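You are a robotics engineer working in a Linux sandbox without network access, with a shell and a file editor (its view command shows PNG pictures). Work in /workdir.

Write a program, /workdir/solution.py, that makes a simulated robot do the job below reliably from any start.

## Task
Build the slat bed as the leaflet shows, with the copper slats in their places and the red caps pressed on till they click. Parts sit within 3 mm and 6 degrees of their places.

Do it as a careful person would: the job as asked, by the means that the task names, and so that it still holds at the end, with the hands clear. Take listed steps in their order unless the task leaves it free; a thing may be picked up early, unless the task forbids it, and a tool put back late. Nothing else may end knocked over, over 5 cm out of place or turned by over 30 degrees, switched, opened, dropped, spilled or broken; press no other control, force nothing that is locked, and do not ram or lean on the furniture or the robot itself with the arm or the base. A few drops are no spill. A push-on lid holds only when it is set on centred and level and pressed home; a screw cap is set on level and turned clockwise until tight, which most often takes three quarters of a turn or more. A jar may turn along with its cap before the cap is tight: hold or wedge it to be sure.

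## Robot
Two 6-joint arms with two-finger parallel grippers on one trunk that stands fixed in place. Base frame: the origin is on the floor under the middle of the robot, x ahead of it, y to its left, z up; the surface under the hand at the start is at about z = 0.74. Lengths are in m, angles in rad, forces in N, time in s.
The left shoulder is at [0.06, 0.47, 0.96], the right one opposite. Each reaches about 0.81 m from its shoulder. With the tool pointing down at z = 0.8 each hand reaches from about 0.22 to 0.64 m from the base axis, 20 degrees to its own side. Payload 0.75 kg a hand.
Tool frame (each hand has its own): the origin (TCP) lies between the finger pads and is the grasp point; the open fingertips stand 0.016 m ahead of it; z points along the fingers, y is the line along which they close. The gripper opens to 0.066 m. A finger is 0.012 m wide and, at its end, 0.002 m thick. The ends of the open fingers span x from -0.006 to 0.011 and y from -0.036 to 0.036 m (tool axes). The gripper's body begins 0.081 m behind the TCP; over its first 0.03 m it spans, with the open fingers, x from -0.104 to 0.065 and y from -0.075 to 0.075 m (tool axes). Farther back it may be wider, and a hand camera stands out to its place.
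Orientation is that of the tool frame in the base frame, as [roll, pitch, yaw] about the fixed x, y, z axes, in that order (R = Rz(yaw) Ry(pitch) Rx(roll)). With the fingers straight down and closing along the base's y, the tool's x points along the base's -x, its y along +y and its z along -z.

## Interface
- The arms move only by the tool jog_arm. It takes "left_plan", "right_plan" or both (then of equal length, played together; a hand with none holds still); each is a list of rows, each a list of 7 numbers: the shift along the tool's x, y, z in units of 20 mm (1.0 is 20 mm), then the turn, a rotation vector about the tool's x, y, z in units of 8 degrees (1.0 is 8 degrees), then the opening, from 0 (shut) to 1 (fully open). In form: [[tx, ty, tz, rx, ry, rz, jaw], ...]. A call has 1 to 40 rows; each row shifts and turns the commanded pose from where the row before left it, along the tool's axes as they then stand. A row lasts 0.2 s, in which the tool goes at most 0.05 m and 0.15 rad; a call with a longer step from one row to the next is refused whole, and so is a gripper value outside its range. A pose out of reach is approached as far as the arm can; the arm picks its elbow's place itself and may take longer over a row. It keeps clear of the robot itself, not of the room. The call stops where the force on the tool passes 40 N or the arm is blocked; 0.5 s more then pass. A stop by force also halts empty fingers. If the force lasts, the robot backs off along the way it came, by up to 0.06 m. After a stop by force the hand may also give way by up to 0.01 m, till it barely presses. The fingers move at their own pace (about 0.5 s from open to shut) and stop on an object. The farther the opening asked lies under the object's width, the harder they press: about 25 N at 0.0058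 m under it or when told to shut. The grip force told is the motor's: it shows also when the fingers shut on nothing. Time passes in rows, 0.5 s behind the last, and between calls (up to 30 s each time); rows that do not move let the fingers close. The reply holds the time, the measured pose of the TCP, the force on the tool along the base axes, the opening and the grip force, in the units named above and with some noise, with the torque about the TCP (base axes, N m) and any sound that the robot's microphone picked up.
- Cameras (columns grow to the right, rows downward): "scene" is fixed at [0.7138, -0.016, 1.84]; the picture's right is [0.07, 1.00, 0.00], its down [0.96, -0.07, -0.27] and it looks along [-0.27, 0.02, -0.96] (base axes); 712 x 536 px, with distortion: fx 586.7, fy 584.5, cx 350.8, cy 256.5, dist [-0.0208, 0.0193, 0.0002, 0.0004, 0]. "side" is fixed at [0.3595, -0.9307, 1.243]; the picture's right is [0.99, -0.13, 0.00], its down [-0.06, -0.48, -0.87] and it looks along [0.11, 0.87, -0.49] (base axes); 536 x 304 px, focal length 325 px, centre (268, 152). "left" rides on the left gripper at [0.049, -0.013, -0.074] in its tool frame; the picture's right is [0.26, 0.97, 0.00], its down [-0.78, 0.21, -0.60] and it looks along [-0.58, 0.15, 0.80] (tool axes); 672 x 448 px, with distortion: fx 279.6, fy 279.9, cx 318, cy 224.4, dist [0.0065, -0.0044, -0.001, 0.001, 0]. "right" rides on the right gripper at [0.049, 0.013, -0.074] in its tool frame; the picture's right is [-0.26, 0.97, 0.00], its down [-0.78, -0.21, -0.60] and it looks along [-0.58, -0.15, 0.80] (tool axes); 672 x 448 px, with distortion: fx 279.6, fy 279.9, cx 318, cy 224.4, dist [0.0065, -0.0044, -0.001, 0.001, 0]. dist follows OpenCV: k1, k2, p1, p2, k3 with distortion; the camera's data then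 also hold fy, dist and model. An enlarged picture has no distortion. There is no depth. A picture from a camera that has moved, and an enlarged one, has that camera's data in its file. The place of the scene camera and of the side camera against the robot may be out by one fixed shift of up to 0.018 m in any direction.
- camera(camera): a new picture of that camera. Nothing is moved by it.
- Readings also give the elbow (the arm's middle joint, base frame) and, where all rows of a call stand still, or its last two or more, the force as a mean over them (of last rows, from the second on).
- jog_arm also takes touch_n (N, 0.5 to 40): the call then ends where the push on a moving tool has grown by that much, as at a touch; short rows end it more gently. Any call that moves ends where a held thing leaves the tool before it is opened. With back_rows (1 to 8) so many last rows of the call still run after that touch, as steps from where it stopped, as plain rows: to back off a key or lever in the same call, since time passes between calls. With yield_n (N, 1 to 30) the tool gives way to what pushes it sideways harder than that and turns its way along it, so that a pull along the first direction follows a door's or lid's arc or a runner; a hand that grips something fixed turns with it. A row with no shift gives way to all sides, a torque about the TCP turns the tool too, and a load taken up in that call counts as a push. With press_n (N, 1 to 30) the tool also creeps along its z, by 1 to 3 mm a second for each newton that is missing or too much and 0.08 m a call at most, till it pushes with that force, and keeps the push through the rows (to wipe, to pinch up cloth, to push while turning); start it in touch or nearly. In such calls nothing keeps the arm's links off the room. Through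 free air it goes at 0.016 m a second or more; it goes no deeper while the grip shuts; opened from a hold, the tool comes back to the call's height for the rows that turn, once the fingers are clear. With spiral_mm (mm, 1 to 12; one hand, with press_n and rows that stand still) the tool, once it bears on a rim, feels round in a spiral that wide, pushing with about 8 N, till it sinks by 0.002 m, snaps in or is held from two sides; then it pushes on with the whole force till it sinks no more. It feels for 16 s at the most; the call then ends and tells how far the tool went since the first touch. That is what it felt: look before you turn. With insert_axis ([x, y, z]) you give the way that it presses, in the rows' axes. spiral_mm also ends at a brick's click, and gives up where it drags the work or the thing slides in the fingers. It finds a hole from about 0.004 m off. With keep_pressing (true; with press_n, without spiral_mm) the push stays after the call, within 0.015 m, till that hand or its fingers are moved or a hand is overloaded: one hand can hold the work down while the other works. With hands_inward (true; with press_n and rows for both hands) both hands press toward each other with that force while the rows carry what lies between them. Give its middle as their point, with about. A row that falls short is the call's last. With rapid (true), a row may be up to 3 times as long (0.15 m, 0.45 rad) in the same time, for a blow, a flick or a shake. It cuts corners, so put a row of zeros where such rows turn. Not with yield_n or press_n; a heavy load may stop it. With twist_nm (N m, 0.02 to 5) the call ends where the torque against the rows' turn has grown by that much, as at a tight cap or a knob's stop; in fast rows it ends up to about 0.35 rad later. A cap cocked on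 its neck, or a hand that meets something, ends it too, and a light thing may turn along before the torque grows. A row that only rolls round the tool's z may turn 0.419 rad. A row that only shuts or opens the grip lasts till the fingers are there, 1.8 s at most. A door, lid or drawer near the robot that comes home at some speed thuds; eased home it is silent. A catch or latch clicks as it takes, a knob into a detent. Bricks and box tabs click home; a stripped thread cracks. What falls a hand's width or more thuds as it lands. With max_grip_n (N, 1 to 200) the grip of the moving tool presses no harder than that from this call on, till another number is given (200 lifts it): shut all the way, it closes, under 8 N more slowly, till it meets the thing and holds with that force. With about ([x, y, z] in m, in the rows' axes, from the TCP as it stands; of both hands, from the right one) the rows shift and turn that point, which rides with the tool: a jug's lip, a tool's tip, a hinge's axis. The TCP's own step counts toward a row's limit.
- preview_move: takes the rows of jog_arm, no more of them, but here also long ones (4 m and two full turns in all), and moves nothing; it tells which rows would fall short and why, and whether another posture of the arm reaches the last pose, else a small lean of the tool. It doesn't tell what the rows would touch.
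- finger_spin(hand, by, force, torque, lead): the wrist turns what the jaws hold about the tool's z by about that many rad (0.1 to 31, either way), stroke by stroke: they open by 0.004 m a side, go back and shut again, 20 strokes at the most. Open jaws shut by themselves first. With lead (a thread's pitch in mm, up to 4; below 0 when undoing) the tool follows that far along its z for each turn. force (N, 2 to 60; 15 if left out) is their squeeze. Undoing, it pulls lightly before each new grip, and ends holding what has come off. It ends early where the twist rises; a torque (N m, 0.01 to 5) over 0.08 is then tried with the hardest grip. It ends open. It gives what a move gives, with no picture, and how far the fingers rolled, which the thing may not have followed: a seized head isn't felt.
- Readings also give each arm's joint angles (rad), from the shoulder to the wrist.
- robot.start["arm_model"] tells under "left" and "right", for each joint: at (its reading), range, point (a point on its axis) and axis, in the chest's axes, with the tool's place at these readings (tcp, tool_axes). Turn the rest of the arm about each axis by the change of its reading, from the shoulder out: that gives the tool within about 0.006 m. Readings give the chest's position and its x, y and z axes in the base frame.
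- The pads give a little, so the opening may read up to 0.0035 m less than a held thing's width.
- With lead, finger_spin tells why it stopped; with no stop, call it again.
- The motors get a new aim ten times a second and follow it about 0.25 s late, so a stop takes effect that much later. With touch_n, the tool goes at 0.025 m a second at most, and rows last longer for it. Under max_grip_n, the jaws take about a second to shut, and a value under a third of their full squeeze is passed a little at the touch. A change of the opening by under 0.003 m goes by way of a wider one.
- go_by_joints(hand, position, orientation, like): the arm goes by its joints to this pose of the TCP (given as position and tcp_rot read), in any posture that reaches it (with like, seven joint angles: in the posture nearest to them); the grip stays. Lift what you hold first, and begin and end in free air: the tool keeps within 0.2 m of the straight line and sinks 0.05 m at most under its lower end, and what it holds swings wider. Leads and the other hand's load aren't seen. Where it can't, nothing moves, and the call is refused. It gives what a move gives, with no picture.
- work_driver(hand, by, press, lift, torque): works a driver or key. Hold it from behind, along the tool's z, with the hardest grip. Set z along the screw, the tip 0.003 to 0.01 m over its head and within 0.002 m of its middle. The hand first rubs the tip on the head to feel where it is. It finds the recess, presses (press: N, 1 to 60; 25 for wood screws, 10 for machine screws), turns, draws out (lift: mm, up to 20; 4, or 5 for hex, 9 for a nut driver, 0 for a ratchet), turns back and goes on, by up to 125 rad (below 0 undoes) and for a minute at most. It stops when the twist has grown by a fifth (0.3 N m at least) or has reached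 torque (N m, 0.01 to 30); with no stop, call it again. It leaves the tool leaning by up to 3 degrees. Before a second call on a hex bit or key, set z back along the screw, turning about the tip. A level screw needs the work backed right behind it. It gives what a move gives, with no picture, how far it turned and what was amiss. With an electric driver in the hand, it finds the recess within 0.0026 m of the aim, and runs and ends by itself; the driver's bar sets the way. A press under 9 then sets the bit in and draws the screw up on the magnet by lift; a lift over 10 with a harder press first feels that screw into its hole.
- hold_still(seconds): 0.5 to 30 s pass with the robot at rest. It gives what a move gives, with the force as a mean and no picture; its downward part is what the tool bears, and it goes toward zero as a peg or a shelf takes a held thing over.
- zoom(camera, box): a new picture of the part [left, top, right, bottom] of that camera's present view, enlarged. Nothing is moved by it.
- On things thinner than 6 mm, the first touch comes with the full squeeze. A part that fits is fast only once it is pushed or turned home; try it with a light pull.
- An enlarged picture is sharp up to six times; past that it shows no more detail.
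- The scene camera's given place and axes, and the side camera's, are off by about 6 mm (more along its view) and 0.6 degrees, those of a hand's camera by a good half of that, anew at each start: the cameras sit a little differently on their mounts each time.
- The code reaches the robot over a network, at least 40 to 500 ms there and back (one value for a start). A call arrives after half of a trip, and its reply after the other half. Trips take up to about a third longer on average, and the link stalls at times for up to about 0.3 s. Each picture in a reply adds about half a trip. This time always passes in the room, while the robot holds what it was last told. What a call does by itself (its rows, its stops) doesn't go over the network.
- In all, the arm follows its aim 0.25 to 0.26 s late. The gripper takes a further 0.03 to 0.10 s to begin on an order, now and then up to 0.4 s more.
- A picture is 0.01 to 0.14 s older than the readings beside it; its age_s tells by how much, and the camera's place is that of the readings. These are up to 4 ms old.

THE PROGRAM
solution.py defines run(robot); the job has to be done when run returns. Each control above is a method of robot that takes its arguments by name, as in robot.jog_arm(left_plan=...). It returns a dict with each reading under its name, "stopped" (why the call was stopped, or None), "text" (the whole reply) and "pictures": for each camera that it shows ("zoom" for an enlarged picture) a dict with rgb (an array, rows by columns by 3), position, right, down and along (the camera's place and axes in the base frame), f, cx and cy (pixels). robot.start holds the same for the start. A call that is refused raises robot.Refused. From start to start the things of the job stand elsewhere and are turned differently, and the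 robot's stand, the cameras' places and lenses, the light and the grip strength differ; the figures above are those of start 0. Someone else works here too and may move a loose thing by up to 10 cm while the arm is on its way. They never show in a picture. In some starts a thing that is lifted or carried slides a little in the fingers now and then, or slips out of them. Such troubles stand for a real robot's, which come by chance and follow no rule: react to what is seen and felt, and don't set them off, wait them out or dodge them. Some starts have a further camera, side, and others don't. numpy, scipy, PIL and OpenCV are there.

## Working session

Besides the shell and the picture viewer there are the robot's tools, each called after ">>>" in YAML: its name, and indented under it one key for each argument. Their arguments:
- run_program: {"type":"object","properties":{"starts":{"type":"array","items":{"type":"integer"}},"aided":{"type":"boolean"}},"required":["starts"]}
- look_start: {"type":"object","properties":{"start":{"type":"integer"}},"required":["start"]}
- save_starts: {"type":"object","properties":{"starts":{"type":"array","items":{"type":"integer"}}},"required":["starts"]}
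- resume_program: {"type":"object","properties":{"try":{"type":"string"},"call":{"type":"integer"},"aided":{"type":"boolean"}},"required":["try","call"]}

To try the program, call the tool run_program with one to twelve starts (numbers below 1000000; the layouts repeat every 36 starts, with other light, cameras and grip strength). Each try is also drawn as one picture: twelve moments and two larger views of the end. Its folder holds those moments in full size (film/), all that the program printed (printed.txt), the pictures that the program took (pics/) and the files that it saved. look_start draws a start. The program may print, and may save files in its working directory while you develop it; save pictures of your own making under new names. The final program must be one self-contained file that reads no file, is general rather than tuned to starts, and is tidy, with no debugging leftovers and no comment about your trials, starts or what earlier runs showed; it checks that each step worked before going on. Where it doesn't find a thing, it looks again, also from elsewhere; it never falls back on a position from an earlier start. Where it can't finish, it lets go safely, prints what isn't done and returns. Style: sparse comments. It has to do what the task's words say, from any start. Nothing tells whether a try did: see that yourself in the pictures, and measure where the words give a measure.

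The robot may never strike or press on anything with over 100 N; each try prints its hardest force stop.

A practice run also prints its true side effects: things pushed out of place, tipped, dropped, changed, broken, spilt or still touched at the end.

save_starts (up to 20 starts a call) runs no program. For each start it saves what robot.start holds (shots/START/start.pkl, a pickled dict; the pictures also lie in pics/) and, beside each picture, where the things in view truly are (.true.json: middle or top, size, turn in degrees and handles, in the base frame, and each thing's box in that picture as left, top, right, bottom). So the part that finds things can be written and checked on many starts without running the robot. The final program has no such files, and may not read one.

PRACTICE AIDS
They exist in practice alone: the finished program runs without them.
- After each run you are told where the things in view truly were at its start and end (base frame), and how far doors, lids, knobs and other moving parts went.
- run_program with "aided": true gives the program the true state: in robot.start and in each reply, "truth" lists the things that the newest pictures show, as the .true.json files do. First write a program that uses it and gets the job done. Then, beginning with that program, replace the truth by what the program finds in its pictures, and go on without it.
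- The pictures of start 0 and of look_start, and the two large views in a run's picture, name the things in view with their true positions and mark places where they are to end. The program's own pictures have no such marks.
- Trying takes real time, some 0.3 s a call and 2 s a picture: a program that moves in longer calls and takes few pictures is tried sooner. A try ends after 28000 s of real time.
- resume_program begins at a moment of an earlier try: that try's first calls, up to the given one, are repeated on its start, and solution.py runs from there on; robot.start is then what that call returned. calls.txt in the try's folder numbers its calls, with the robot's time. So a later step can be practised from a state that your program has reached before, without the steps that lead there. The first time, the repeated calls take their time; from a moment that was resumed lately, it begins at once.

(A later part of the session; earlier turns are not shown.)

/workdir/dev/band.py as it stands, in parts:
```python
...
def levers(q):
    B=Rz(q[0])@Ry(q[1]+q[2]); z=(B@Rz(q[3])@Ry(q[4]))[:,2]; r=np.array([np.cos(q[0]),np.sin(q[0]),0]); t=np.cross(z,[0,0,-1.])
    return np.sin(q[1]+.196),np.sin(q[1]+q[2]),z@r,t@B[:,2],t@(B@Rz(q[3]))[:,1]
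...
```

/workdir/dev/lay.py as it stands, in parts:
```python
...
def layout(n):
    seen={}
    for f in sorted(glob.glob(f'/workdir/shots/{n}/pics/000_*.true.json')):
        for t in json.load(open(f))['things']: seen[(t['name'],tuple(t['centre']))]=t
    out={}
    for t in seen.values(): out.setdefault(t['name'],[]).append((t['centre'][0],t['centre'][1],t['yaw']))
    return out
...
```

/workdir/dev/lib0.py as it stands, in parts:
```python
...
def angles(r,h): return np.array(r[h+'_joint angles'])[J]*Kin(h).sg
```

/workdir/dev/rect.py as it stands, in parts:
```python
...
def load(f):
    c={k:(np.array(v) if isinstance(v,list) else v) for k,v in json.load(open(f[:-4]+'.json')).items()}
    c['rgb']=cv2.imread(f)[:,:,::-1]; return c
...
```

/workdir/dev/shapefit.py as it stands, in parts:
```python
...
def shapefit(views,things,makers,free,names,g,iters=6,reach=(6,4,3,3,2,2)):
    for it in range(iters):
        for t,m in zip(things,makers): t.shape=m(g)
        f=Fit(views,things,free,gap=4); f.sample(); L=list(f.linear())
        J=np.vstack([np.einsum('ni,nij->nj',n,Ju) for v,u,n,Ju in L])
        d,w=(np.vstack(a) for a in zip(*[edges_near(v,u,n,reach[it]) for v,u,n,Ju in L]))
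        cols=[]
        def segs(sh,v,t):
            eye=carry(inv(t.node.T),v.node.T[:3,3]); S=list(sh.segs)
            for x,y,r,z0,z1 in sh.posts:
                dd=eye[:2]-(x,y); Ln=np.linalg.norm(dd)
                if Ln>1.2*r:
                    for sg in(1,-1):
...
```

```bash
mkdir -p /workdir/src; cd /workdir/src; cat > a_geometry.py <<'E'
"""Builds the slat bed of the leaflet with both arms.

Things are located by fitting their edges to the camera pictures. One Kalman filter holds their
places together with the errors of the cameras and arms, so each picture also calibrates the robot.
"""
import functools
import itertools
from collections import namedtuple

import cv2
import numpy as np
from scipy.spatial import ConvexHull

cv2.setNumThreads(1)

MM = 1e-3
TABLE = 0.74
CRUISE = TABLE + 0.108          # nothing that travels hangs lower than this
COPPER_SLOTS = (3, 5, 6, 8)
PITCH = 26
FULL_OPENING = 0.066


class Trouble(Exception):
    """A step did not work out."""


# ---------------------------------------------------------------- poses

def pose(p=(0, 0, 0), R=None):
    T = np.eye(4)
    T[:3, 3] = p
    if R is not None:
        T[:3, :3] = R
    return T


def rot_y(a):
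    c, s = np.cos(a), np.sin(a)
    return np.array([[c, 0, s], [0, 1, 0], [-s, 0, c]])


def rot_z(a):
    c, s = np.cos(a), np.sin(a)
    return np.array([[c, -s, 0], [s, c, 0], [0, 0, 1]])


def flat(x, y, z, yaw=0.0):
    return pose((x, y, z), rot_z(yaw))


def yaw_of(T):
    return np.arctan2(T[1, 0], T[0, 0])


def twist(v):
    return pose(v[:3], cv2.Rodrigues(np.array(v[3:], float))[0])


def untwist(T):
    return np.r_[T[:3, 3], cv2.Rodrigues(T[:3, :3])[0].ravel()]


def inv(T):
    return pose(-T[:3, 3] @ T[:3, :3], T[:3, :3].T)


def carry(T, points):
    return np.asarray(points) @ T[:3, :3].T + T[:3, 3]


def raised(T, height):
    return pose((0, 0, height)) @ T


def backed(T, distance):
    return T @ pose((0, 0, -distance))


def between(A, B, share):
    return A @ twist(share * untwist(inv(A) @ B))


def pointing(heading, lean):
    """Tool axes for fingers that point down and lean toward a heading."""
    return rot_z(heading) @ rot_y(np.pi - lean)


def spread(mm, degrees):
    return np.r_[np.broadcast_to(mm, 3) * MM, np.radians(np.broadcast_to(degrees, 3))]


# ---------------------------------------------------------------- shapes (in mm)

def corners(xs, ys, zs):
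    return np.array(list(itertools.product(xs, ys, zs)), float)


def rectangle(x0, x1, y0, y1, z):
    return [(x0, y0, z), (x1, y0, z), (x1, y1, z), (x0, y1, z)]


def rounded(half_x, half_y, radius, z):
    return [(sx * (half_x - radius) + radius * np.cos(a), sy * (half_y - radius) + radius * np.sin(a), z)
            for k, (sx, sy) in enumerate([(1, 1), (-1, 1), (-1, -1), (1, -1)])
            for a in (k + np.arange(4) / 3) * np.pi / 2]


def circle(x, y, z, radius, n):
    return [(x + radius * np.cos(a), y + radius * np.sin(a), z) for a in np.arange(n) * 2 * np.pi / n]


def along_edges(edges, step):
    """Points along line segments, with their directions, segment numbers and spacings."""
    first, run = edges[:, 0], edges[:, 1] - edges[:, 0]
    length = np.linalg.norm(run, axis=1)
    count = np.maximum(1, (length / step).astype(int))
    k = np.repeat(np.arange(len(edges)), count)
    share = (np.arange(len(k)) - np.repeat(np.cumsum(count) - count, count) + 0.5) / count[k]
    return first[k] + run[k] * share[:, None], (run / length[:, None])[k], k, (length / count)[k]


class Shape:
    """Edges to be seen, and convex solids that hide things or collide."""

    def __init__(self):
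        self.edges, self.hulls, self.posts = [], [], []

    def line(self, points, closed=False):
        points = np.array(points, float) * MM
        self.edges += list(zip(points, np.roll(points, -1, 0)))[:None if closed else -1]

    def solid(self, points):
        self.hulls.append(np.array(points, float) * MM)

    def prism(self, near, far):
        self.line(near, True)
        self.line(far, True)
        for pair in zip(near, far):
            self.line(pair)

    def plate(self, profile, thickness):
        self.prism(*([(x, y, z) for x, z in profile] for y in (-thickness / 2, thickness / 2)))

    def block(self, near, far):
        self.prism(near, far)
        self.solid(near + far)

    def post(self, x, y, radius, z0, z1):
        self.posts.append(np.array([x, y, radius, z0, z1]) * MM)
        self.solid(circle(x, y, z0, radius, 8) + circle(x, y, z1, radius, 8))

    def done(self):
        self.edges = np.array(self.edges)
        planes = [np.unique(ConvexHull(h).equations.round(7), axis=0) for h in self.hulls]
        most = max(map(len, planes))
        self.planes = np.array([np.resize(p, (most, 4)) for p in planes])
        vertices = np.vstack(self.hulls)
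        self.low, self.high = vertices.min(0), vertices.max(0)
        self.box = corners(*zip(self.low, self.high))
        self.vertices = vertices
        self.skin = np.vstack([vertices, along_edges(self.edges, 5 * MM)[0]])
        return self


FLOOR, BLOCK_TOP, PIN_TOP, COMB_Y, PIN_X, PIN_Y = 6.9, 49.4, 66, 54, 143, 76
COMB_TOP, NOTCH_FLOOR, FENCE_BASE, CAP_TOP = 38.3, 20.5, 4.5, 16.8
NOTCHES = (np.arange(10) - 4.5) * PITCH
TRAY_SIZE, TRAY_FLOOR, HOLDER_FLOOR, TRAY_COMBS = (170, 137.5), 5, 9, (107.5, 77.5)
RACK_SIZE = (100, 138.5)


def frame_shape():
    s = Shape()
    length, width, wall, inner, block = 152, 90, 43.2, 86.4, (136.2, 148)
    s.line(rectangle(-length, length, -width, width, 2.9), True)
    s.line(rectangle(-block[0], block[0], -inner, inner, FLOOR), True)
    s.solid(corners((-length, length), (-width, width), (0, FLOOR)))
    near, far, top, bevel = COMB_Y - 2.5, COMB_Y + 2.5, BLOCK_TOP, 2
    middle = [(-near, FLOOR), (-near, top - bevel), (bevel - near, top), (near - bevel, top),
              (near, top - bevel), (near, FLOOR)]
    outer = [(far, FLOOR), (far, top - bevel), (far + bevel, top), (86, top), (86, FLOOR)]
    for e in (1, -1):
        s.line([(-length, e * width, 2.9), (-length, e * width, wall), (length, e * width, wall),
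                (length, e * width, 2.9)])
        s.line([(-block[0], e * inner, wall), (block[0], e * inner, wall)])
        s.line([(e * length, -inner, 45.4), (e * length, inner, 45.4)])
        s.solid(corners((-length, length), (e * width, e * inner), (0, wall)))
        s.solid(corners((e * length, e * block[1]), (-inner, inner), (0, 45.4)))
        for profile in (middle, outer, [(-y, z) for y, z in outer]):
            s.line([(e * block[0], y, z) for y, z in profile])
            s.line([(e * block[1], y, z) for y, z in profile[1:-1]])
            for y, z in profile[1:-1]:
                s.line([(e * x, y, z) for x in block])
            s.solid([(e * x, y, z) for y, z in profile for x in block])
        for y in (PIN_Y, -PIN_Y):
            s.post(e * PIN_X, y, 3.5, top, PIN_TOP - 1.1)
            s.line(circle(e * PIN_X, y, PIN_TOP - 1.1, 3.5, 12), True)
            s.line(circle(e * PIN_X, y, PIN_TOP, 2.4, 8), True)
    return s.done()


def pan_shape():
    s = Shape()
    s.line(rounded(100, 37, 6, 19), True)
    s.line(rounded(97.5, 34.5, 4, 19), True)
    s.line(rounded(100, 37, 6, 0.5), True)
    s.solid(corners((-97, 97), (-34, 34), (0, 2)))
    for e in (1, -1):
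        s.solid(corners((-94, 94), (e * 34.7, e * 36.8), (0, 19)))
        s.solid(corners((e * 97.7, e * 99.8), (-31, 31), (0, 19)))
    return s.done()


def comb_shape():
    s = Shape()
    length, top, bevel = 147, COMB_TOP, 2
    profile = [(length, top), (length, bevel), (length - bevel, 0), (bevel - length, 0),
               (-length, bevel), (-length, top)]
    for x in NOTCHES:
        profile += [(x - 4, top), (x - 2, top - bevel), (x - 2, NOTCH_FLOOR), (x + 2, NOTCH_FLOOR),
                    (x + 2, top - bevel), (x + 4, top)]
    s.plate(profile, 4)
    s.solid(corners((bevel - length, length - bevel), (-2, 2), (0, NOTCH_FLOOR)))
    for a, b in zip(np.r_[-length, NOTCHES + 2], np.r_[NOTCHES - 2, length]):
        tooth = [(a, bevel), (b, bevel), (a, top - bevel), (b, top - bevel), (a + bevel, top), (b - bevel, top)]
        s.solid([(x, y, z) for x, z in tooth for y in (-2, 2)])
    return s.done()


def slat_shape():
    s = Shape()
    half = [(83, 0), (85, 2), (85, 19.2), (64, 19.2), (64, 37.6), (62, 39.6)]
    s.plate(half + [(-x, z) for x, z in half[::-1]], 2.6)
    for piece in (half[:3], [(64, 0)] + half[4:]):
        s.solid([(e * x, y, z) for x, z in piece for e in (1, -1) for y in (-1.3, 1.3)])
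    return s.done()


def fence_shape():
    s = Shape()
    s.block(rectangle(-152, 152, -10, 10, 0), rectangle(-152, 152, -10, 10, FENCE_BASE))
    s.block(rectangle(-104.6, 104.6, -2.8, 2.8, FENCE_BASE), rectangle(-104.6, 104.6, -2.8, 2.8, 35.3))
    for x in (PIN_X, -PIN_X):
        s.line(circle(x, 0, FENCE_BASE, 4.3, 12), True)
    return s.done()


def cap_shape():
    s = Shape()
    s.post(0, 0, 8, 0, CAP_TOP - 0.8)
    s.line(circle(0, 0, CAP_TOP - 0.8, 8, 16), True)
    s.line(circle(0, 0, 0, 8, 16), True)
    return s.done()


def tray_shape(size, holders):
    s = Shape()
    x, y = size
    s.line(rounded(x, y, 12, 9), True)
    s.line(rounded(x - 4, y - 4, 8, 9), True)
    s.solid(corners((4 - x, x - 4), (4 - y, y - 4), (0, TRAY_FLOOR)))
    for e in (1, -1):
        s.solid(corners((12 - x, x - 12), (e * (y - 4), e * y), (0, 9)))
        s.solid(corners((e * (x - 4), e * x), (12 - y, y - 12), (0, 9)))
        s.solid(corners((e * (holders[0] - 5), e * (holders[0] + 5)), holders[1:], (TRAY_FLOOR, 20)))
    return s.done()


@functools.lru_cache(None)
def finger_shape(opening_mm):
    s = Shape()
    g = opening_mm / 2
    levels = [(16.5, -3, 10, 0, 2.5), (0, -9, 13, 0, 9), (-22, -18, 18, 1.5, 20), (-46, -29, 31, 4, 29),
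              (-75, -24, 24, 6, 29)]
    for e in (1, -1):
        faces = [rectangle(x0, x1, e * (g + y0), e * (g + y1), z) for z, x0, x1, y0, y1 in levels]
        for near, far in zip(faces, faces[1:]):
            s.block(near, far)
    return s.done()


def hand_shape():
    s = Shape()
    s.block(rectangle(-24, 24, -78, 78, -73), rectangle(-36, 33, -78, 78, -102))
    s.block(rectangle(-42, 42, -40, 40, -102), rectangle(-42, 42, -42, 42, -235))
    s.block(rectangle(-110, -40, -27, 27, -92), rectangle(-120, -40, -27, 27, -122))
    s.block(rectangle(-120, -40, -27, 27, -122), rectangle(-82, -40, -27, 27, -141))
    s.block(rectangle(42, 62, -27, 27, -70), rectangle(24, 68, -27, 27, -94))
    return s.done()


def link_shape():
    s = Shape()
    s.block(rectangle(-45, 45, -50, 50, -45), rectangle(-40, 40, -42, 42, 300))
    return s.done()


def backdrop_shape():
    """Space kept free for what stands behind the work, such as the leaflet."""
    s = Shape()
    s.block(rectangle(0, 300, -900, 900, 0), rectangle(130, 300, -900, 900, 330))
    return s.done()


FRAME, HAND, LINK, BACKDROP = frame_shape(), hand_shape(), link_shape(), backdrop_shape()
TRAY, RACK = tray_shape(TRAY_SIZE, (100, 65, 120)), tray_shape(RACK_SIZE, (50, -128, 128))

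# tip: height of the fingertips on the part; offsets, walls: where it may be gripped; turns: symmetry;
# wide, slack: opening added to take it and to let it go; play: room that it has in its place
Kind = namedtuple("Kind", "name shape thickness tip offsets walls turns wide slack play")
PAN = Kind("pan", pan_shape(), 2.7, 4.5, (-40, -20, 0, 20, 40), (35.8, -35.8), 2, 18, 10, 0.9)
COMB = Kind("comb", comb_shape(), 4, 16, (-52, -26, 0, 26, 52), (0,), 2, 16, 7, 1.2)
SLAT = Kind("slat", slat_shape(), 2.6, 18, (-40, -27, -14, 0, 14, 27, 40), (0,), 2, 13, 7, 1.4)
FENCE = Kind("fence", fence_shape(), 5.6, 15, (-50, -25, 0, 25, 50), (0,), 2, 18, 6, 0.9)
CAP = Kind("cap", cap_shape(), 16, 3, (0,), (0,), 12, 20, 10, 0.8)


def distance_to(shape, T, points, limit):
    local = (points - T[:3, 3]) @ T[:3, :3]
    local = local[((local > shape.low - limit) & (local < shape.high + limit)).all(1)]
    if not len(local):
        return limit
    planes = shape.planes.reshape(-1, 4)
    depth = (local @ planes[:, :3].T + planes[:, 3]).reshape(len(local), *shape.planes.shape[:2])
    return min(limit, depth.max(2).min())


def gap(these, those, limit=0.02):
    """Least distance, up to the limit, between two lists of (shape, pose)."""
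    for (a, A), (b, B) in itertools.product(these, those):
        box = carry(inv(A) @ B, b.box)
        if (box.min(0) < a.high + limit).all() and (box.max(0) > a.low - limit).all():
            limit = min(distance_to(a, A, carry(B, b.skin), limit), distance_to(b, B, carry(A, a.skin), limit))
            if limit <= 0:
                break
    return limit


def lowest(bodies):
    return min((shape.vertices @ T[2, :3]).min() + T[2, 3] for shape, T in bodies)


def hidden(eye, points, bodies):
    """Which points the bodies hide from the eye."""
    out = np.zeros(len(points), bool)
    for shape, T in bodies:
        origin, rays = (eye - T[:3, 3]) @ T[:3, :3], (points - eye) @ T[:3, :3] + 1e-12
        a, b = (shape.low - origin) / rays, (shape.high - origin) / rays
        enter, leave = np.minimum(a, b).max(1), np.maximum(a, b).min(1)
        near = np.flatnonzero(~out & (np.maximum(enter, 0) < np.minimum(leave, 1)))
        if len(near):
            height = shape.planes[..., :3] @ origin + shape.planes[..., 3] + 0.35 * MM
            outside = height.max(1) > 0.004
            planes = shape.planes[outside]
            slope = (rays[near] @ planes[..., :3].reshape(-1, 3).T).reshape(len(near), *planes.shape[:2])
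            t = -height[outside] / (slope + 1e-15)
            out[near] = (np.where(slope < 0, t, 0).max(2) < np.where(slope >= 0, t, 1).min(2)).any(1)
    return out
E
cat > b_vision.py <<'E'


# ---------------------------------------------------------------- estimation

class World:
    """Deviations of all uncertain poses from their nominal values, with one joint covariance."""

    def __init__(self):
        self.x = np.zeros(0)
        self.cov = np.zeros((0, 0))

    def allot(self):
        self.x, self.cov = np.pad(self.x, (0, 6)), np.pad(self.cov, (0, 6))
        return np.arange(len(self.x) - 6, len(self.x))


class Node:
    """An uncertain pose in the frame of its parent."""

    def __init__(self, world, nominal, sigma, parent=None):
        self.world, self.slots = world, world.allot()
        self.reset(nominal, sigma, parent)

    def reset(self, nominal, sigma, parent=None):
        self.nominal, self.parent = nominal, parent
        self.fade(0, sigma)

    def fade(self, keep, sigma):
        self.world.x[self.slots] *= keep
        self.world.cov[self.slots] *= keep
        self.world.cov[:, self.slots] *= keep
        self.loosen(sigma * np.sqrt(1 - keep ** 2))

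    def loosen(self, sigma):
        self.world.cov[self.slots, self.slots] += sigma ** 2

    @property
    def local(self):
        return self.nominal @ twist(self.world.x[self.slots])

    @property
    def T(self):
        return self.local if self.parent is None else self.parent.T @ self.local

    def lineage(self):
        return [self] + (self.parent.lineage() if self.parent else [])

    def axes(self):
        """Twists in the world (velocity at its origin, spin) per unit of the six deviations."""
        T = self.T
        R = T[:3, :3]
        return np.block([[R, np.cross(T[:3, 3], R.T).T], [np.zeros((3, 3)), R]])

    def sensitivity(self):
        out = np.zeros((6, len(self.world.x)))
        for node in self.lineage():
            out[:, node.slots] = node.axes()
        return out


def doubt(node, other, points):
    """Greatest level standard deviation of points riding on one node, against another."""
    S = node.sensitivity() - other.sensitivity()
    moves = S[:3] + np.cross(S[3:].T, np.asarray(points)[:, None]).transpose(0, 2, 1)
    return np.sqrt(((moves[:, :2] @ node.world.cov) * moves[:, :2]).sum(2).max())


class Thing:
    def __init__(self, name, shape, node, kind=None):
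        self.name, self.shape, self.node, self.kind = name, shape, node, kind
        self.seat = None

    @property
    def T(self):
        return self.node.T

    @property
    def body(self):
        return self.shape, self.T

    def box(self):
        return carry(self.T, self.shape.box)


# ---------------------------------------------------------------- pictures

class View:
    def __init__(self, picture, node):
        self.node, self.rgb, self.f = node, picture["rgb"], picture["f"]
        self.centre = np.array([picture["cx"], picture["cy"]]) - 0.5
        self.size = np.array(self.rgb.shape[1::-1])
        if "dist" in picture:
            K = np.array([[self.f, 0, self.centre[0]], [0, picture["fy"], self.centre[1]], [0, 0, 1]])
            square = K.copy()
            square[1, 1] = self.f
            self.rgb = cv2.undistort(self.rgb, K, np.array(picture["dist"], float), None, square)
        self.log = cv2.GaussianBlur(np.log(self.rgb.astype("f4") + 12), (0, 0), 0.7)
        self.maps = {}

    def pixel(self, points):
        local = carry(inv(self.node.T), points)
        return self.centre + self.f * local[..., :2] / np.maximum(local[..., 2:], 1e-3)

    def colour(self, points):
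        u = self.pixel(points).astype("f4").reshape(-1, points.shape[-2], 2)
        return cv2.remap(self.log, u[..., 0], u[..., 1], cv2.INTER_LINEAR).reshape(points.shape)

    def edge_map(self, radius):
        """Edge strength in eight directions, smeared by the radius, on a grid of half that radius."""
        if radius not in self.maps:
            cell = radius // 2
            gx, gy = (cv2.Sobel(self.log, -1, *d, scale=1 / 8) for d in ((1, 0), (0, 1)))
            xx, xy, yy = (gx * gx).mean(2), (gx * gy).mean(2), (gy * gy).mean(2)
            strength, angle = np.sqrt(xx + yy), 0.5 * np.arctan2(2 * xy, xx - yy)
            U, V = np.meshgrid(*(np.arange(n, dtype="f4") for n in self.size))
            dx, dy = np.cos(angle), np.sin(angle)
            ridge = strength > 0.012
            for e in (1, -1):
                ridge &= strength >= cv2.remap(strength, U + e * dx, V + e * dy, cv2.INTER_LINEAR)
            y, x = np.nonzero(ridge)
            weight = 1 / (1 + (0.03 / strength[y, x]) ** 2)
            maps = np.zeros((8, self.size[1] // cell + 1, self.size[0] // cell + 1), "f4")
            for k, m in enumerate(maps):
                np.maximum.at(m, (y // cell, x // cell),
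                              weight * np.maximum(0, np.cos(2 * angle[y, x] - k * np.pi / 4)) ** 4)
                m[:] = cv2.GaussianBlur(cv2.dilate(m, np.ones((3, 3), "u1")), (0, 0), 1.2)
                m -= 0.5 * cv2.blur(m, (17, 17))
            self.maps[radius] = maps
        return self.maps[radius]

    def edges_across(self, u, normal, reach):
        """Offsets and weights of the picture's edges along short lines through the pixels."""
        steps = np.arange(-reach - 1, reach + 1.01, 0.5)
        profile = 0
        for side in (-1.5, 0, 1.5):
            at = u[:, None] + normal[:, None] * steps[:, None] + side * normal[:, None, ::-1] * (1, -1)
            at = at.astype("f4")
            profile = profile + cv2.remap(self.log, at[..., 0], at[..., 1], cv2.INTER_CUBIC,
                                          borderMode=cv2.BORDER_REPLICATE) / 3
        slope = np.sqrt(((profile[:, 2:] - profile[:, :-2]) ** 2).mean(2))
        left, mid, right = slope[:, :-2], slope[:, 1:-1], slope[:, 2:]
        weight = ((mid > left) & (mid >= right) & (mid > 0.012)) * mid ** 2 / (mid ** 2 + 0.03 ** 2)
        offset = steps[2:-2] + 0.25 * (left - right) / np.minimum(left - 2 * mid + right, -1e-9) * (weight > 0)
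        best = np.argsort(-weight, 1)[:, :3]
        return np.take_along_axis(offset, best, 1), np.take_along_axis(weight, best, 1)

    def outline(self, thing, bodies, spacing=6):
        """Points on the visible edges of a thing, in its frame, with directions and weights."""
        camera, T = self.node.T, thing.T
        eye, edges = carry(inv(T), camera[:3, 3]), [thing.shape.edges]
        for x, y, radius, z0, z1 in thing.shape.posts:
            dx, dy = eye[:2] - (x, y)
            if np.hypot(dx, dy) > 1.2 * radius:
                for a in np.arctan2(dy, dx) + np.array([1, -1]) * np.arccos(radius / np.hypot(dx, dy)):
                    edges.append([[(x + radius * np.cos(a), y + radius * np.sin(a), z) for z in (z0, z1)]])
        points, directions, k, step = along_edges(np.vstack(edges), 1.2 * MM)
        M = inv(camera) @ T
        local, run = carry(M, points), directions @ M[:3, :3].T
        z = np.maximum(local[:, 2:], 1e-3)
        u = self.centre + self.f * local[:, :2] / z
        stride = self.f * np.linalg.norm(run[:, :2] - local[:, :2] * run[:, 2:] / z, axis=1) / z[:, 0] * step
        stride *= (z[:, 0] > 0.02) & (u > 3).all(1) & (u < self.size - 4).all(1)
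        total = np.bincount(k, stride)
        reached = np.cumsum(stride) - (np.cumsum(total) - total)[k]
        every = (total / np.clip(total // spacing, 1, 40))[k] + 1e-9
        i = np.flatnonzero((np.floor(reached / every + 0.5) > np.floor((reached - stride) / every + 0.5))
                           & (total[k] > 2.5) & (stride > 0))
        i = i[~hidden(camera[:3, 3], carry(T, points[i]), bodies)]
        weight = 1 / np.sqrt(np.maximum(1, np.bincount(k[i], minlength=1)[k[i]] / 4))
        return points[i], directions[i], weight * min(1, 40 / (weight.sum() + 1e-9))


class Fit:
    """Moves the world's estimate until the edges of some things lie on those of one picture."""

    def __init__(self, view, things, bodies):
        self.view, self.things, self.bodies = view, things, bodies
        self.world = world = view.node.world
        nodes = {n for leaf in [view.node] + [t.node for t in things] for n in leaf.lineage()}
        slots = np.sort(np.concatenate([n.slots for n in nodes]))
        variance, axes = np.linalg.eigh(world.cov[np.ix_(slots, slots)])
        live = variance > 1e-12
        self.gain = world.cov[:, slots] @ (axes[:, live] / np.sqrt(variance[live]))
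        self.origin, self.z = world.x.copy(), np.zeros(live.sum())
        self.share, self.count = dict.fromkeys(things, 0.0), dict.fromkeys(things, 0)
        self.posterior = np.eye(len(self.z))
        if self.sample():
            self.solve()
        world.x = self.origin.copy()

    def accept(self):
        self.put(self.z)
        self.world.cov -= self.gain @ (np.eye(len(self.z)) - self.posterior) @ self.gain.T

    def put(self, z):
        self.z = z
        self.world.x = self.origin + self.gain @ z

    def sample(self):
        bodies = self.bodies()
        sets = [(thing, *self.view.outline(thing, bodies)) for thing in self.things]
        self.sets = [s for s in sets if len(s[1])]
        return bool(self.sets)

    def project(self):
        """Pixels of the edge points, their normals, and how the pixels move with z."""
        camera, eye, out = self.view.node.T, self.view.node.sensitivity(), []
        for thing, points, directions, _ in self.sets:
            T = thing.T
            at = carry(T, points)
            local, run = carry(inv(camera), at), directions @ (camera[:3, :3].T @ T[:3, :3]).T
            slant = local[:, :2] / local[:, 2:]
            tangent = run[:, :2] - slant * run[:, 2:]
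            normal = tangent[:, ::-1] * (-1, 1) / (np.linalg.norm(tangent, axis=1)[:, None] + 1e-12)
            shift = (camera[:3, :2].T - slant[:, :, None] * camera[:3, 2]) * self.view.f / local[:, 2:, None]
            motion = np.concatenate([shift, np.cross(at[:, None], shift)], 2)
            out.append((self.view.centre + self.view.f * slant, normal, motion,
                        (thing.node.sensitivity() - eye) @ self.gain))
        return out

    def search(self):
        """Starting points for the fit, found by a coarse to fine random search."""
        rng, sets = np.random.default_rng(0), self.project()
        picks = [slice(None, None, 1 + len(s[0]) * len(sets) // 320) for s in sets]
        u, normal = (np.vstack([s[k][i] for s, i in zip(sets, picks)]) for k in (0, 1))
        moves = np.vstack([s[2][i] @ s[3] for s, i in zip(sets, picks)])
        facing = np.round(np.arctan2(normal[:, 1], normal[:, 0]) * 8 / np.pi).astype(int)[:, None] % 8
        _, size, axes = np.linalg.svd(moves.reshape(-1, len(self.z)) / np.sqrt(len(u)), full_matrices=False)
        size, axes = size[size > 0.6], axes[size > 0.6]
        if np.linalg.norm(size) < 2:
            return []
        moves, u = (moves @ axes.T).astype("f4"), u.astype("f4")[..., None] + 0.5

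        def value(trials, radius):
            maps = self.view.edge_map(radius)
            cell = ((u + moves @ trials.T.astype("f4")) / (radius // 2)).astype("i4")
            found = maps[facing, cell[:, 1].clip(0, maps.shape[1] - 1), cell[:, 0].clip(0, maps.shape[2] - 1)]
            return found.mean(0) - 0.003 * (trials ** 2).sum(1)

        radius = int(np.clip(2 ** np.ceil(np.log2(np.linalg.norm(size) / 3.5)), 2, 16))
        trials = 1.2 * rng.normal(size=(600 * min(radius, 4), len(size)))
        trials[0] = 0
        while radius >= 2:
            for _ in range(2):
                trials, best = trials[np.argsort(-value(trials, radius))[:400]], []
                while len(trials) and len(best) < 20:
                    best.append(trials[0])
                    trials = trials[np.linalg.norm((trials - trials[0]) * size, axis=1) > radius]
                trials = np.repeat(best, 30, 0)
                trials += rng.normal(size=trials.shape) * np.minimum(0.5, 0.4 * radius / size)
                trials = np.vstack([best, trials])
            radius //= 2
        return [b @ axes for b in best[:4]]

    def refine(self, reach):
        sets = self.project()
        J = np.vstack([np.einsum("ni,nij->nj", normal, motion) @ S for _, normal, motion, S in sets])
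        offset, weight = self.view.edges_across(*(np.vstack([s[k] for s in sets]) for k in (0, 1)), reach)
        trust = np.concatenate([s[3] for s in self.sets])
        step = np.zeros(len(self.z))
        for sigma in np.geomspace(max(reach / 2, 0.8), 0.8, 6):
            match = weight * np.exp(-0.5 * ((offset - (J @ step)[:, None]) / sigma) ** 2)
            total = match.sum(1) + 1e-9
            strength = trust * total / (total + 0.15) / sigma ** 2
            H = (J.T * strength) @ J + np.eye(len(step))
            step = np.linalg.solve(H, J.T @ (strength * (match * offset).sum(1) / total) - self.z)
        self.put(self.z + step)
        self.posterior = np.linalg.inv(H)
        hits = np.split(match.max(1), np.cumsum([len(s[1]) for s in self.sets])[:-1])
        self.share, self.count = dict.fromkeys(self.things, 0.0), dict.fromkeys(self.things, 0)
        for (thing, *_), hit in zip(self.sets, hits):
            self.share[thing], self.count[thing] = hit.mean(), len(hit)
        return np.average([h.mean() for h in hits], weights=[s[3].sum() for s in self.sets]) \
            - 0.002 * self.z @ self.z

    def solve(self):
        tried = []
        for z in [self.z] + self.search():
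            self.put(z)
            self.refine(4)
            tried.append((self.refine(2.5), self.z))
        self.put(max(tried, key=lambda t: t[0])[1])
        if self.sample():
            for reach in (3, 2, 2):
                self.score = self.refine(reach)


# ---------------------------------------------------------------- rough search

class Chart:
    """A picture laid flat on a level above the table."""
    CELL = 0.003
    X, Y = np.meshgrid(np.arange(0.15, 0.85, CELL), np.arange(-0.95, 0.7, CELL), indexing="ij")

    def __init__(self, view, height):
        self.z = TABLE + height * MM
        log = view.colour(np.dstack([self.X, self.Y, np.full_like(self.X, self.z)]))
        self.valid = cv2.erode((log.min(2) > 2.6).astype("u1"), np.ones((3, 3), "u1")) > 0
        self.log = log
        red, green, blue = log.transpose(2, 0, 1)
        self.warm, self.yellow = red - green, green - blue
        wood = self.valid & (self.X > 0.38) & (abs(self.Y + 0.1) < 0.5) & (self.warm > 0.03)
        for tint in (self.warm, self.yellow):
            tint -= np.median(tint[wood]) if wood.any() else 0

    def table_edge(self):
        tint = (self.warm + self.yellow)[:, abs(self.Y[0] + 0.1) < 0.5]
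        step = np.median(tint[3:] - tint[:-3], axis=1)
        return self.X[np.argmax(step[:100]), 0] + 1.5 * self.CELL

    def rectangles(self, half, mask, edge_weight, count):
        """The best places for a rectangle that has edges all round and is filled with the mask."""
        gx, gy = (cv2.Sobel(self.log, -1, *d, scale=1 / 8) * self.valid[..., None] for d in ((0, 1), (1, 0)))
        layers = np.dstack([(gx * gx).mean(2), (gx * gy).mean(2), (gy * gy).mean(2), mask * self.valid])
        a, b = (int(round(h * MM / self.CELL)) for h in half)
        rows, columns = np.nonzero(cv2.blur(layers[..., 3], (2 * b + 1, 2 * b + 1)) > 0.1)
        if not len(rows):
            return []
        hull = cv2.convexHull(np.c_[rows, columns].astype("f4"))[:, 0]
        found = []
        for yaw in np.radians(np.arange(0, 180, 1.5)):
            R = rot_z(yaw)[:2, :2]
            low = (hull @ R).min(0) - (a + 3, b + 3)
            size = ((hull @ R).max(0) - low + (a + 4, b + 4)).astype(int)
            M = np.c_[R[::-1, ::-1], (R @ low)[::-1]]
            turned = cv2.warpAffine(layers.astype("f4"), M, tuple(size[::-1].tolist()),
                                    flags=cv2.WARP_INVERSE_MAP | cv2.INTER_LINEAR)
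            xx, xy, yy, inside = cv2.split(turned)
            c, s = map(float, R[:, 0])
            lengthwise = c * c * xx + 2 * c * s * xy + s * s * yy
            crosswise = xx + yy - lengthwise
            soft = xx + yy + 0.025 ** 2
            ends = cv2.blur(np.maximum(lengthwise - crosswise, 0) / soft, (2 * b - 1, 2)) + 0.03
            sides = cv2.blur(np.maximum(crosswise - lengthwise, 0) / soft, (2, 2 * a - 1)) + 0.03
            edges = ends[:-2 * a, b:-b] * ends[2 * a:, b:-b] * sides[a:-a, :-2 * b] * sides[a:-a, 2 * b:]
            score = edges ** (edge_weight / 4) * cv2.blur(inside, (2 * b + 1, 2 * a + 1))[a:-a, b:-b]
            for _ in range(count):
                _, best, _, (j, i) = cv2.minMaxLoc(score)
                found.append((best, *(R @ (low + (i + a, j + b)) * self.CELL + (self.X[0, 0], self.Y[0, 0])), yaw))
                score[max(0, i - a):i + a, max(0, j - b - 2):j + b + 2] = 0
        kept = []
        for score, x, y, yaw in sorted(found, reverse=True):
            local = [abs(carry(inv(T), (x, y, TABLE)))[:2] for T in kept]
            if score > 0.02 and all((d > np.array(half) * MM * (0.5, 1)).any() for d in local):
                kept.append(flat(x, y, TABLE, yaw))
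            if len(kept) == count:
                break
        return kept

    def red_spots(self):
        red = self.valid & (self.warm > 0.42) & (self.yellow < -0.05)
        _, _, stats, centres = cv2.connectedComponentsWithStats(red.astype("u1"))
        return [flat(self.X[0, 0] + i * self.CELL, self.Y[0, 0] + j * self.CELL, TABLE)
                for (_, _, w, h, area), (j, i) in sorted(zip(stats[1:], centres[1:]), key=lambda s: -s[0][4])
                if area >= 8 and max(w, h) <= 13]


def candidates(view, name):
    """Likely places of a thing on the table, best first."""
    chart = Chart(view, {"frame": 40, "pan": 22, "fence": 12, "cap": 12}.get(name, 8))
    grey = chart.warm + chart.yellow < -0.13
    if name == "frame":
        return chart.rectangles((152, 90), chart.warm < -0.24, 0.3, 2)
    if name == "tray":
        return chart.rectangles(TRAY_SIZE, grey & (chart.warm > -0.24), 1, 2)
    if name == "rack":
        return chart.rectangles(RACK_SIZE, (grey | (chart.warm > 0.2)) & (chart.warm > -0.26), 1, 3)
    if name == "pan":
        return chart.rectangles((99, 36), grey & (chart.warm > -0.26), 1, 4)
    if name == "fence":
        return chart.rectangles((152, 10), (chart.yellow > 0.28) & (chart.warm < 0.25), 0.3, 3)
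    return chart.red_spots()
E
cat > ../dev/build.sh <<'E'
#!/bin/sh
cd /workdir; cat src/[a-z]_*.py > dev/core.py
E
chmod +x ../dev/build.sh; ../dev/build.sh; cd ..; cat > dev/t12.py <<'E'
import sys,pickle,time; sys.path.insert(0,'/workdir/dev')
from core import *; from lay import layout
def cam(p): return pose(p['position'],cv2.Rodrigues(cv2.Rodrigues(np.c_[p['right'],p['down'],p['along']])[0])[0])
for n in map(int,sys.argv[1:]) if sys.argv[1:] else range(36):
    st=pickle.load(open(f'shots/{n}/start.pkl','rb')); p=st['pictures']['scene']; w=World(); v=View(p,Node(w,cam(p),spread(10,.6))); L=layout(n)
    c1=max(L['slat comb'],key=lambda a:a[1]); S=np.array(L['steel slat']+L['copper slat'])
    tr={'frame':L['slat frame'],'pan':L.get('slag pan',[(0,0,0)]),'fence':L['fence'],'rack':[(*S[:,:2].mean(0),S[0,2])],'tray':[(*carry(flat(c1[0],c1[1],0,np.radians(c1[2])),(0,-.1075,0))[:2],c1[2])]}
    s=f'{n:2d} e{Chart(v,0).table_edge():.3f}'; t0=time.time()
    for name,tt in tr.items():
        C=candidates(v,name); s+=f' |{name[:2]}'
        for x,y,a in tt:
            d=[np.hypot(T[0,3]-x,T[1,3]-y) for T in C]; i=int(np.argmin(d)) if d else 0
            s+=f' #{i} {d[i]*1e3:3.0f} {(np.degrees(yaw_of(C[i]))-a+90)%180-90:2.0f}' if d else ' none'
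    print(s,'caps',len(candidates(v,'cap')),'%.1fs'%(time.time()-t0),flush=True)
E
OMP_NUM_THREADS=1 python dev/t12.py
```

```text
 0 e0.269 |fr #0   8  0 |pa #0   9 -2 |fe #1   6  0 #0   6  0 |ra #0  15 -0 |tr #0   4 -2 caps 4 2.3s
 1 e0.365 |fr #0   5  0 |pa #0   8 -2 |fe #1  10 -2 #0   9  0 |ra #0   9 -2 |tr #0   9 -2 caps 4 2.8s
 2 e0.257 |fr #0  21  0 |pa #0  14  2 |fe #1  18  0 #2  17 11 |ra #0  32  2 |tr #0  13  0 caps 4 2.7s
 3 e0.269 |fr #0  28  0 |pa #0  31  0 |fe #0  18 -1 #0  27 -1 |ra #0  32  0 |tr #0  36  0 caps 4 2.8s
 4 e0.374 |fr #0  10 -0 |pa #0  18  0 |fe #2  13 -10 #0  14  0 |ra #0  16  1 |tr #0  23 -2 caps 4 2.8s
 5 e0.230 |fr #0  13  0 |pa #0  18  2 |fe #1  15  0 #0  19  0 |ra #0  10  0 |tr #0  19 -2 caps 5 2.5s
 6 e0.368 |fr #0   6 -2 |pa #0   8  2 |fe #1   2  0 #0   2  0 |ra #0   6  2 |tr #0   5  0 caps 4 2.5s
 7 e0.377 |fr #0  20  0 |pa #0  19 -2 |fe #2  13 11 #0  19 -1 |ra #0  29  0 |tr #0  30  0 caps 4 2.4s
 8 e0.323 |fr #0  12 -0 |pa #0   8 -0 |fe #1  10 -0 #0  10 -0 |ra #0   9  0 |tr #0   7 -0 caps 6 2.4s
 9 e0.332 |fr #0  17 -2 |pa #0  19  2 |fe #1  14  0 #0  14  0 |ra #0  19 -0 |tr #0  21 -2 caps 5 2.5s
10 e0.257 |fr #0  15  1 |pa #0  12 -2 |fe #2  13 -5 #1  11 -0 |ra #1  29  0 |tr #0   4  0 caps 4 2.3s
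11 e0.275 |fr #0  14  0 |pa #0  13 -2 |fe #1  26 -0 #0  14 -0 |ra #1  16 89 |tr #1   9 -0 caps 4 2.8s
12 e0.353 |fr #0  17  2 |pa #0  22  1 |fe #1  13  1 #0  12  1 |ra #1  20 -0 |tr #0  13  1 caps 5 2.5s
13 e0.272 |fr #0  21  3 |pa #1  14 -2 |fe #1  15  0 #2   8 -10 |ra #0  12  4 |tr #0  16  0 caps 4 2.7s
14 e0.377 |fr #0  13  0 |pa #0  13  0 |fe #1  10  0 #0  10  0 |ra #0  12  0 |tr #0  13  0 caps 4 2.8s
15 e0.266 |fr #0   7 -1 |pa #0   3  2 |fe #1   6  0 #0   6  0 |ra #0   7 -1 |tr #0   4 -2 caps 2 2.5s
16 e0.260 |fr #0   3 -1 |pa #0  12  0 |fe #1   9  0 #0   9  0 |ra #0   6  0 |tr #0   2  0 caps 4 2.5s
17 e0.224 |fr #0  17  0 |pa #0  22 -2 |fe #1  40  0 #2  10 10 |ra #0  20 -1 |tr #0  21  0 caps 4 2.0s
18 e0.230 |fr #0  18 -1 |pa #0  22 -2 |fe #1  21  0 #0  23  0 |ra #0  74 12 |tr #0  16  0 caps 3 2.6s
19 e0.320 |fr #0  12  1 |pa #0   5  0 |fe #1  11  0 #0  11  0 |ra #0   7  2 |tr #0   6  0 caps 4 2.5s
20 e0.269 |fr #0   2  0 |pa #0   4  2 |fe #1   4  0 #0   4  0 |ra #0   2  0 |tr #0  19  3 caps 4 2.5s
21 e0.272 |fr #0   6 -0 |pa #0  10  2 |fe #1   9  0 #0   8  0 |ra #0  12 -2 |tr #0   9 -2 caps 3 2.7s
22 e0.320 |fr #0   5  1 |pa #0   7  0 |fe #1   7  0 #0   7  0 |ra #0   9  0 |tr #0   9  0 caps 4 2.5s
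23 e0.215 |fr #0   4  0 |pa #0  10 -2 |fe #2  22 14 #0  18  0 |ra #0   2  0 |tr #0   9  2 caps 5 2.8s
24 e0.305 |fr #0  16  2 |pa #0  16  1 |fe #1  15 -0 #0  16  1 |ra #0  13  1 |tr #0  18  1 caps 4 2.3s
25 e0.218 |fr #0   5 -0 |pa #0   9 -2 |fe #1   7  0 #0   7  0 |ra #0   5 -1 |tr #1   4 -2 caps 4 2.6s
26 e0.260 |fr #0  13 -0 |pa #0  16 -0 |fe #1  13  1 #0  15 -0 |ra #0   9  0 |tr #0  16 -0 caps 4 2.7s
27 e0.278 |fr #0  10 -0 |pa #0  15  2 |fe #2  12 -10 #0  16  0 |ra #0  17  0 |tr #0  19  2 caps 4 2.8s
28 e0.257 |fr #0  15 -1 |pa #0  14  0 |fe #1  11  0 #2   6 -6 |ra #0  11 -0 |tr #0  11 -2 caps 4 2.7s
29 e0.317 |fr #0   8  1 |pa #0   8  0 |fe #1   8  0 #0   8  0 |ra #0   8  0 |tr #0   9  0 caps 3 3.1s
30 e0.269 |fr #0  16 -1 |pa #0  12 -2 |fe #2   9 -10 #0  13  0 |ra #0  21 -0 |tr #0  23  0 caps 5 2.5s
31 e0.281 |fr #0  17  0 |pa #0  14  0 |fe #1  16  0 #0  16  0 |ra #0  34 -1 |tr #0  24  2 caps 4 3.3s
32 e0.284 |fr #0  25 -0 |pa #0  20 -3 |fe #2  12  9 #0  18 -2 |ra #1  74 -0 |tr #0  22 -2 caps 4 2.5s
33 e0.272 |fr #0  11  0 |pa #0  13 -2 |fe #0   9  0 #1   8  0 |ra #0  15 -2 |tr #0  15  0 caps 5 2.6s
34 e0.377 |fr #0  28  0 |pa #0  30  0 |fe #2   8 -10 #0  26  0 |ra #0  31  2 |tr #0  17  0 caps 4 2.4s
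35 e0.323 |fr #0  17  0 |pa #0  21 -2 |fe #1  19  0 #2   7  8 |ra #0  24 -0 |tr #0  17  0 caps 3 3.1s
```

```bash
cd /workdir; cat > dev/t13.py <<'E'
import sys,pickle,time; sys.path.insert(0,'/workdir/dev')
from core import *
def cam(p): return pose(p['position'],cv2.Rodrigues(cv2.Rodrigues(np.c_[p['right'],p['down'],p['along']])[0])[0])
ims=[]
for n in map(int,sys.argv[1:]):
    st=pickle.load(open(f'shots/{n}/start.pkl','rb')); p=st['pictures']['scene']; w=World(); v=View(p,Node(w,cam(p),spread(10,.6))); c=Chart(v,12)
    a=(np.exp(c.log)-12).clip(0,255).astype('u1'); b=a//2; b[(c.yellow>.28)&(c.warm<.25)]=(255,255,0); b[(c.warm>.42)&(c.yellow<-.05)]=(255,0,0)
    for T in candidates(v,'fence'):
        P=carry(T,rectangle(-.152,.152,-.01,.01,0)); cv2.polylines(b,[np.c_[(P[:,1]+.95)/.003,(P[:,0]-.15)/.003].astype('i4')],True,(0,255,255))
    for T in candidates(v,'cap'): cv2.circle(b,(int((T[1,3]+.95)/.003),int((T[0,3]-.15)/.003)),8,(0,255,0))
    ims.append(np.hstack([a,b])[::-1,::-1])
cv2.imwrite('v/a.png',cv2.resize(np.vstack(ims),None,fx=1.5,fy=1.5)[:,:,::-1])
E
python dev/t13.py 27 34 8 15
```

```text
(no output)
```

View /workdir/v/a.png

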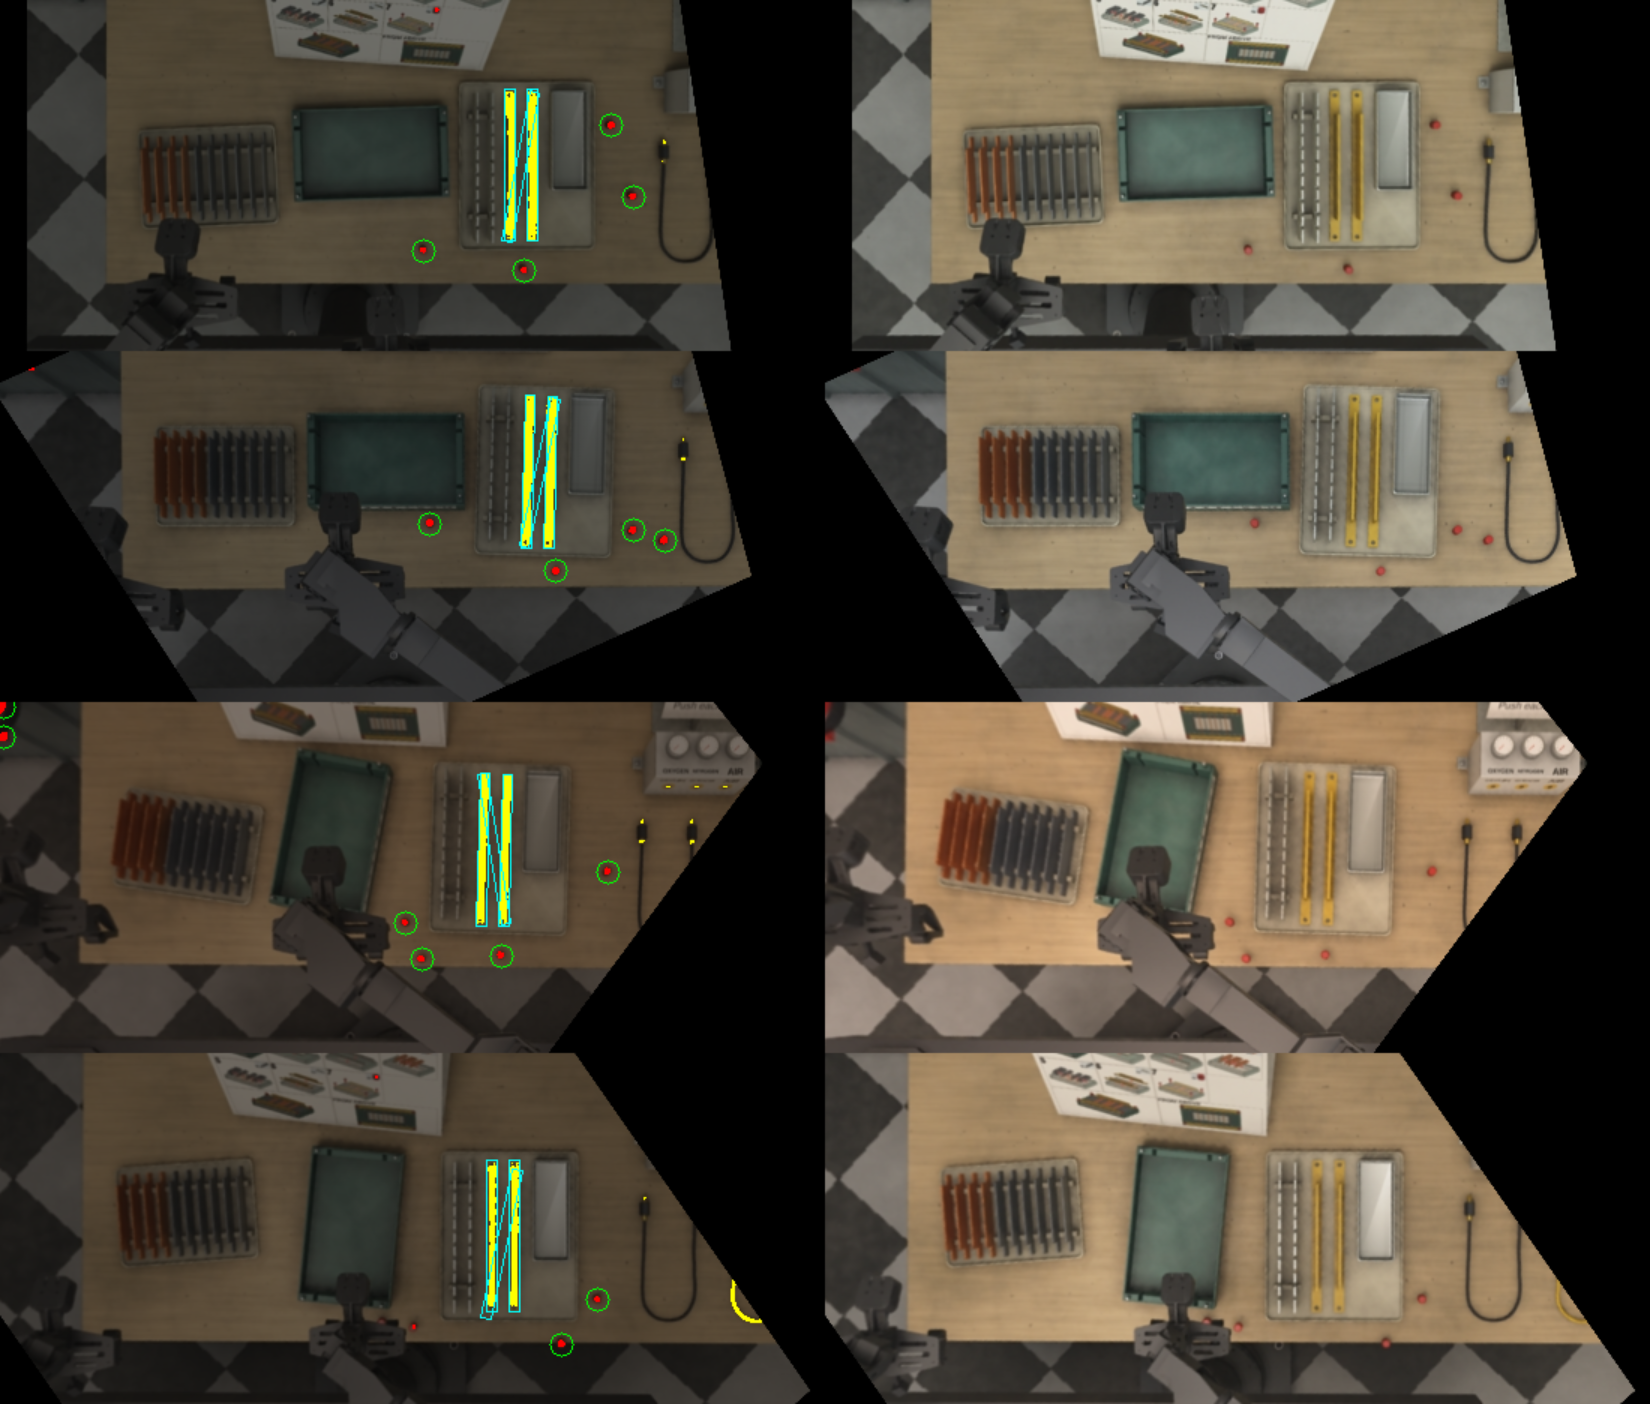

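```bash
cd /workdir; cat > dev/t14.py <<'E'
import sys,glob; sys.path.insert(0,'/workdir/dev')
from band import *
rows=[]
for f in sorted(glob.glob('runs/0[01][0-9]_*/log.pkl')):
    if f[5:8] in('012','005','004','006'): continue
    try: st,log=pickle.load(open(f,'rb'))
    except: continue
    for B in log:
        if B['name']!='jog_arm': continue
        for h in('left','right'):
            if h+'_plan' not in B['args']: continue
            K=Kin(h); r=B['last']; q=angles(r,h); e=q-K.ik(B['cmd'][h]); T=K.fk(q); J=np.zeros((6,6))
            for j in range(6):
                d=np.zeros(6); d[j]=1e-5; U=K.fk(q+d); J[:3,j]=(U[:3,3]-T[:3,3])/1e-5; J[3:,j]=Rot.from_matrix(U[:3,:3]@T[:3,:3].T).as_rotvec()/1e-5
            rows.append((J.T@np.r_[r[h+'_force'],r[h+'_ft_torque']],e*1e3,levers(q),f[5:8]))
tau=np.array([r[0] for r in rows]); e=np.array([r[1] for r in rows]); L=np.array([r[2] for r in rows]); big=np.array([r[3]=='013' for r in rows])
np.set_printoptions(precision=2)
for j,cols in enumerate([[],[0,1,2],[1,2],[3],[4],[]]):
    A=np.c_[tau[:,j],np.ones(len(e)),L[:,cols]]; y=e[:,j]; w=np.ones(len(y))
    for it in range(20):
        x=np.linalg.solve((A.T*w)@A+1e-6*np.eye(A.shape[1]),(A.T*w)@y); r=y-A@x; w=1/(1+(r/3)**2)
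    m=~big
    print(j+1,x,'K=%.0f'%(1000/x[0]),'mad %.1f of %.1f'%(1.48*np.median(abs(r)),y.std()),'tau pct',np.percentile(tau[m,j],[10,25,75,90]))
E
python dev/t14.py
```

```text
1 [ 1.66 -0.03] K=603 mad 3.1 of 11.0 tau pct [-0.71 -0.24  0.47  0.88]
2 [ 1.51  8.59 -3.91  5.55  5.16] K=661 mad 10.5 of 15.0 tau pct [-1.46 -0.49  0.81  1.41]
3 [ 3.01 -9.65 18.97 -0.15] K=333 mad 6.0 of 12.1 tau pct [-2.91 -2.06  2.41  3.08]
4 [10.84  0.01 10.67] K=92 mad 3.0 of 7.3 tau pct [-0.23 -0.12  0.11  0.22]
5 [1.38 0.69 3.32] K=724 mad 8.1 of 12.4 tau pct [-2.15 -1.38  1.72  2.3 ]
6 [122.61   0.29] K=8 mad 7.8 of 17.3 tau pct [-0.06 -0.03  0.03  0.06]
```

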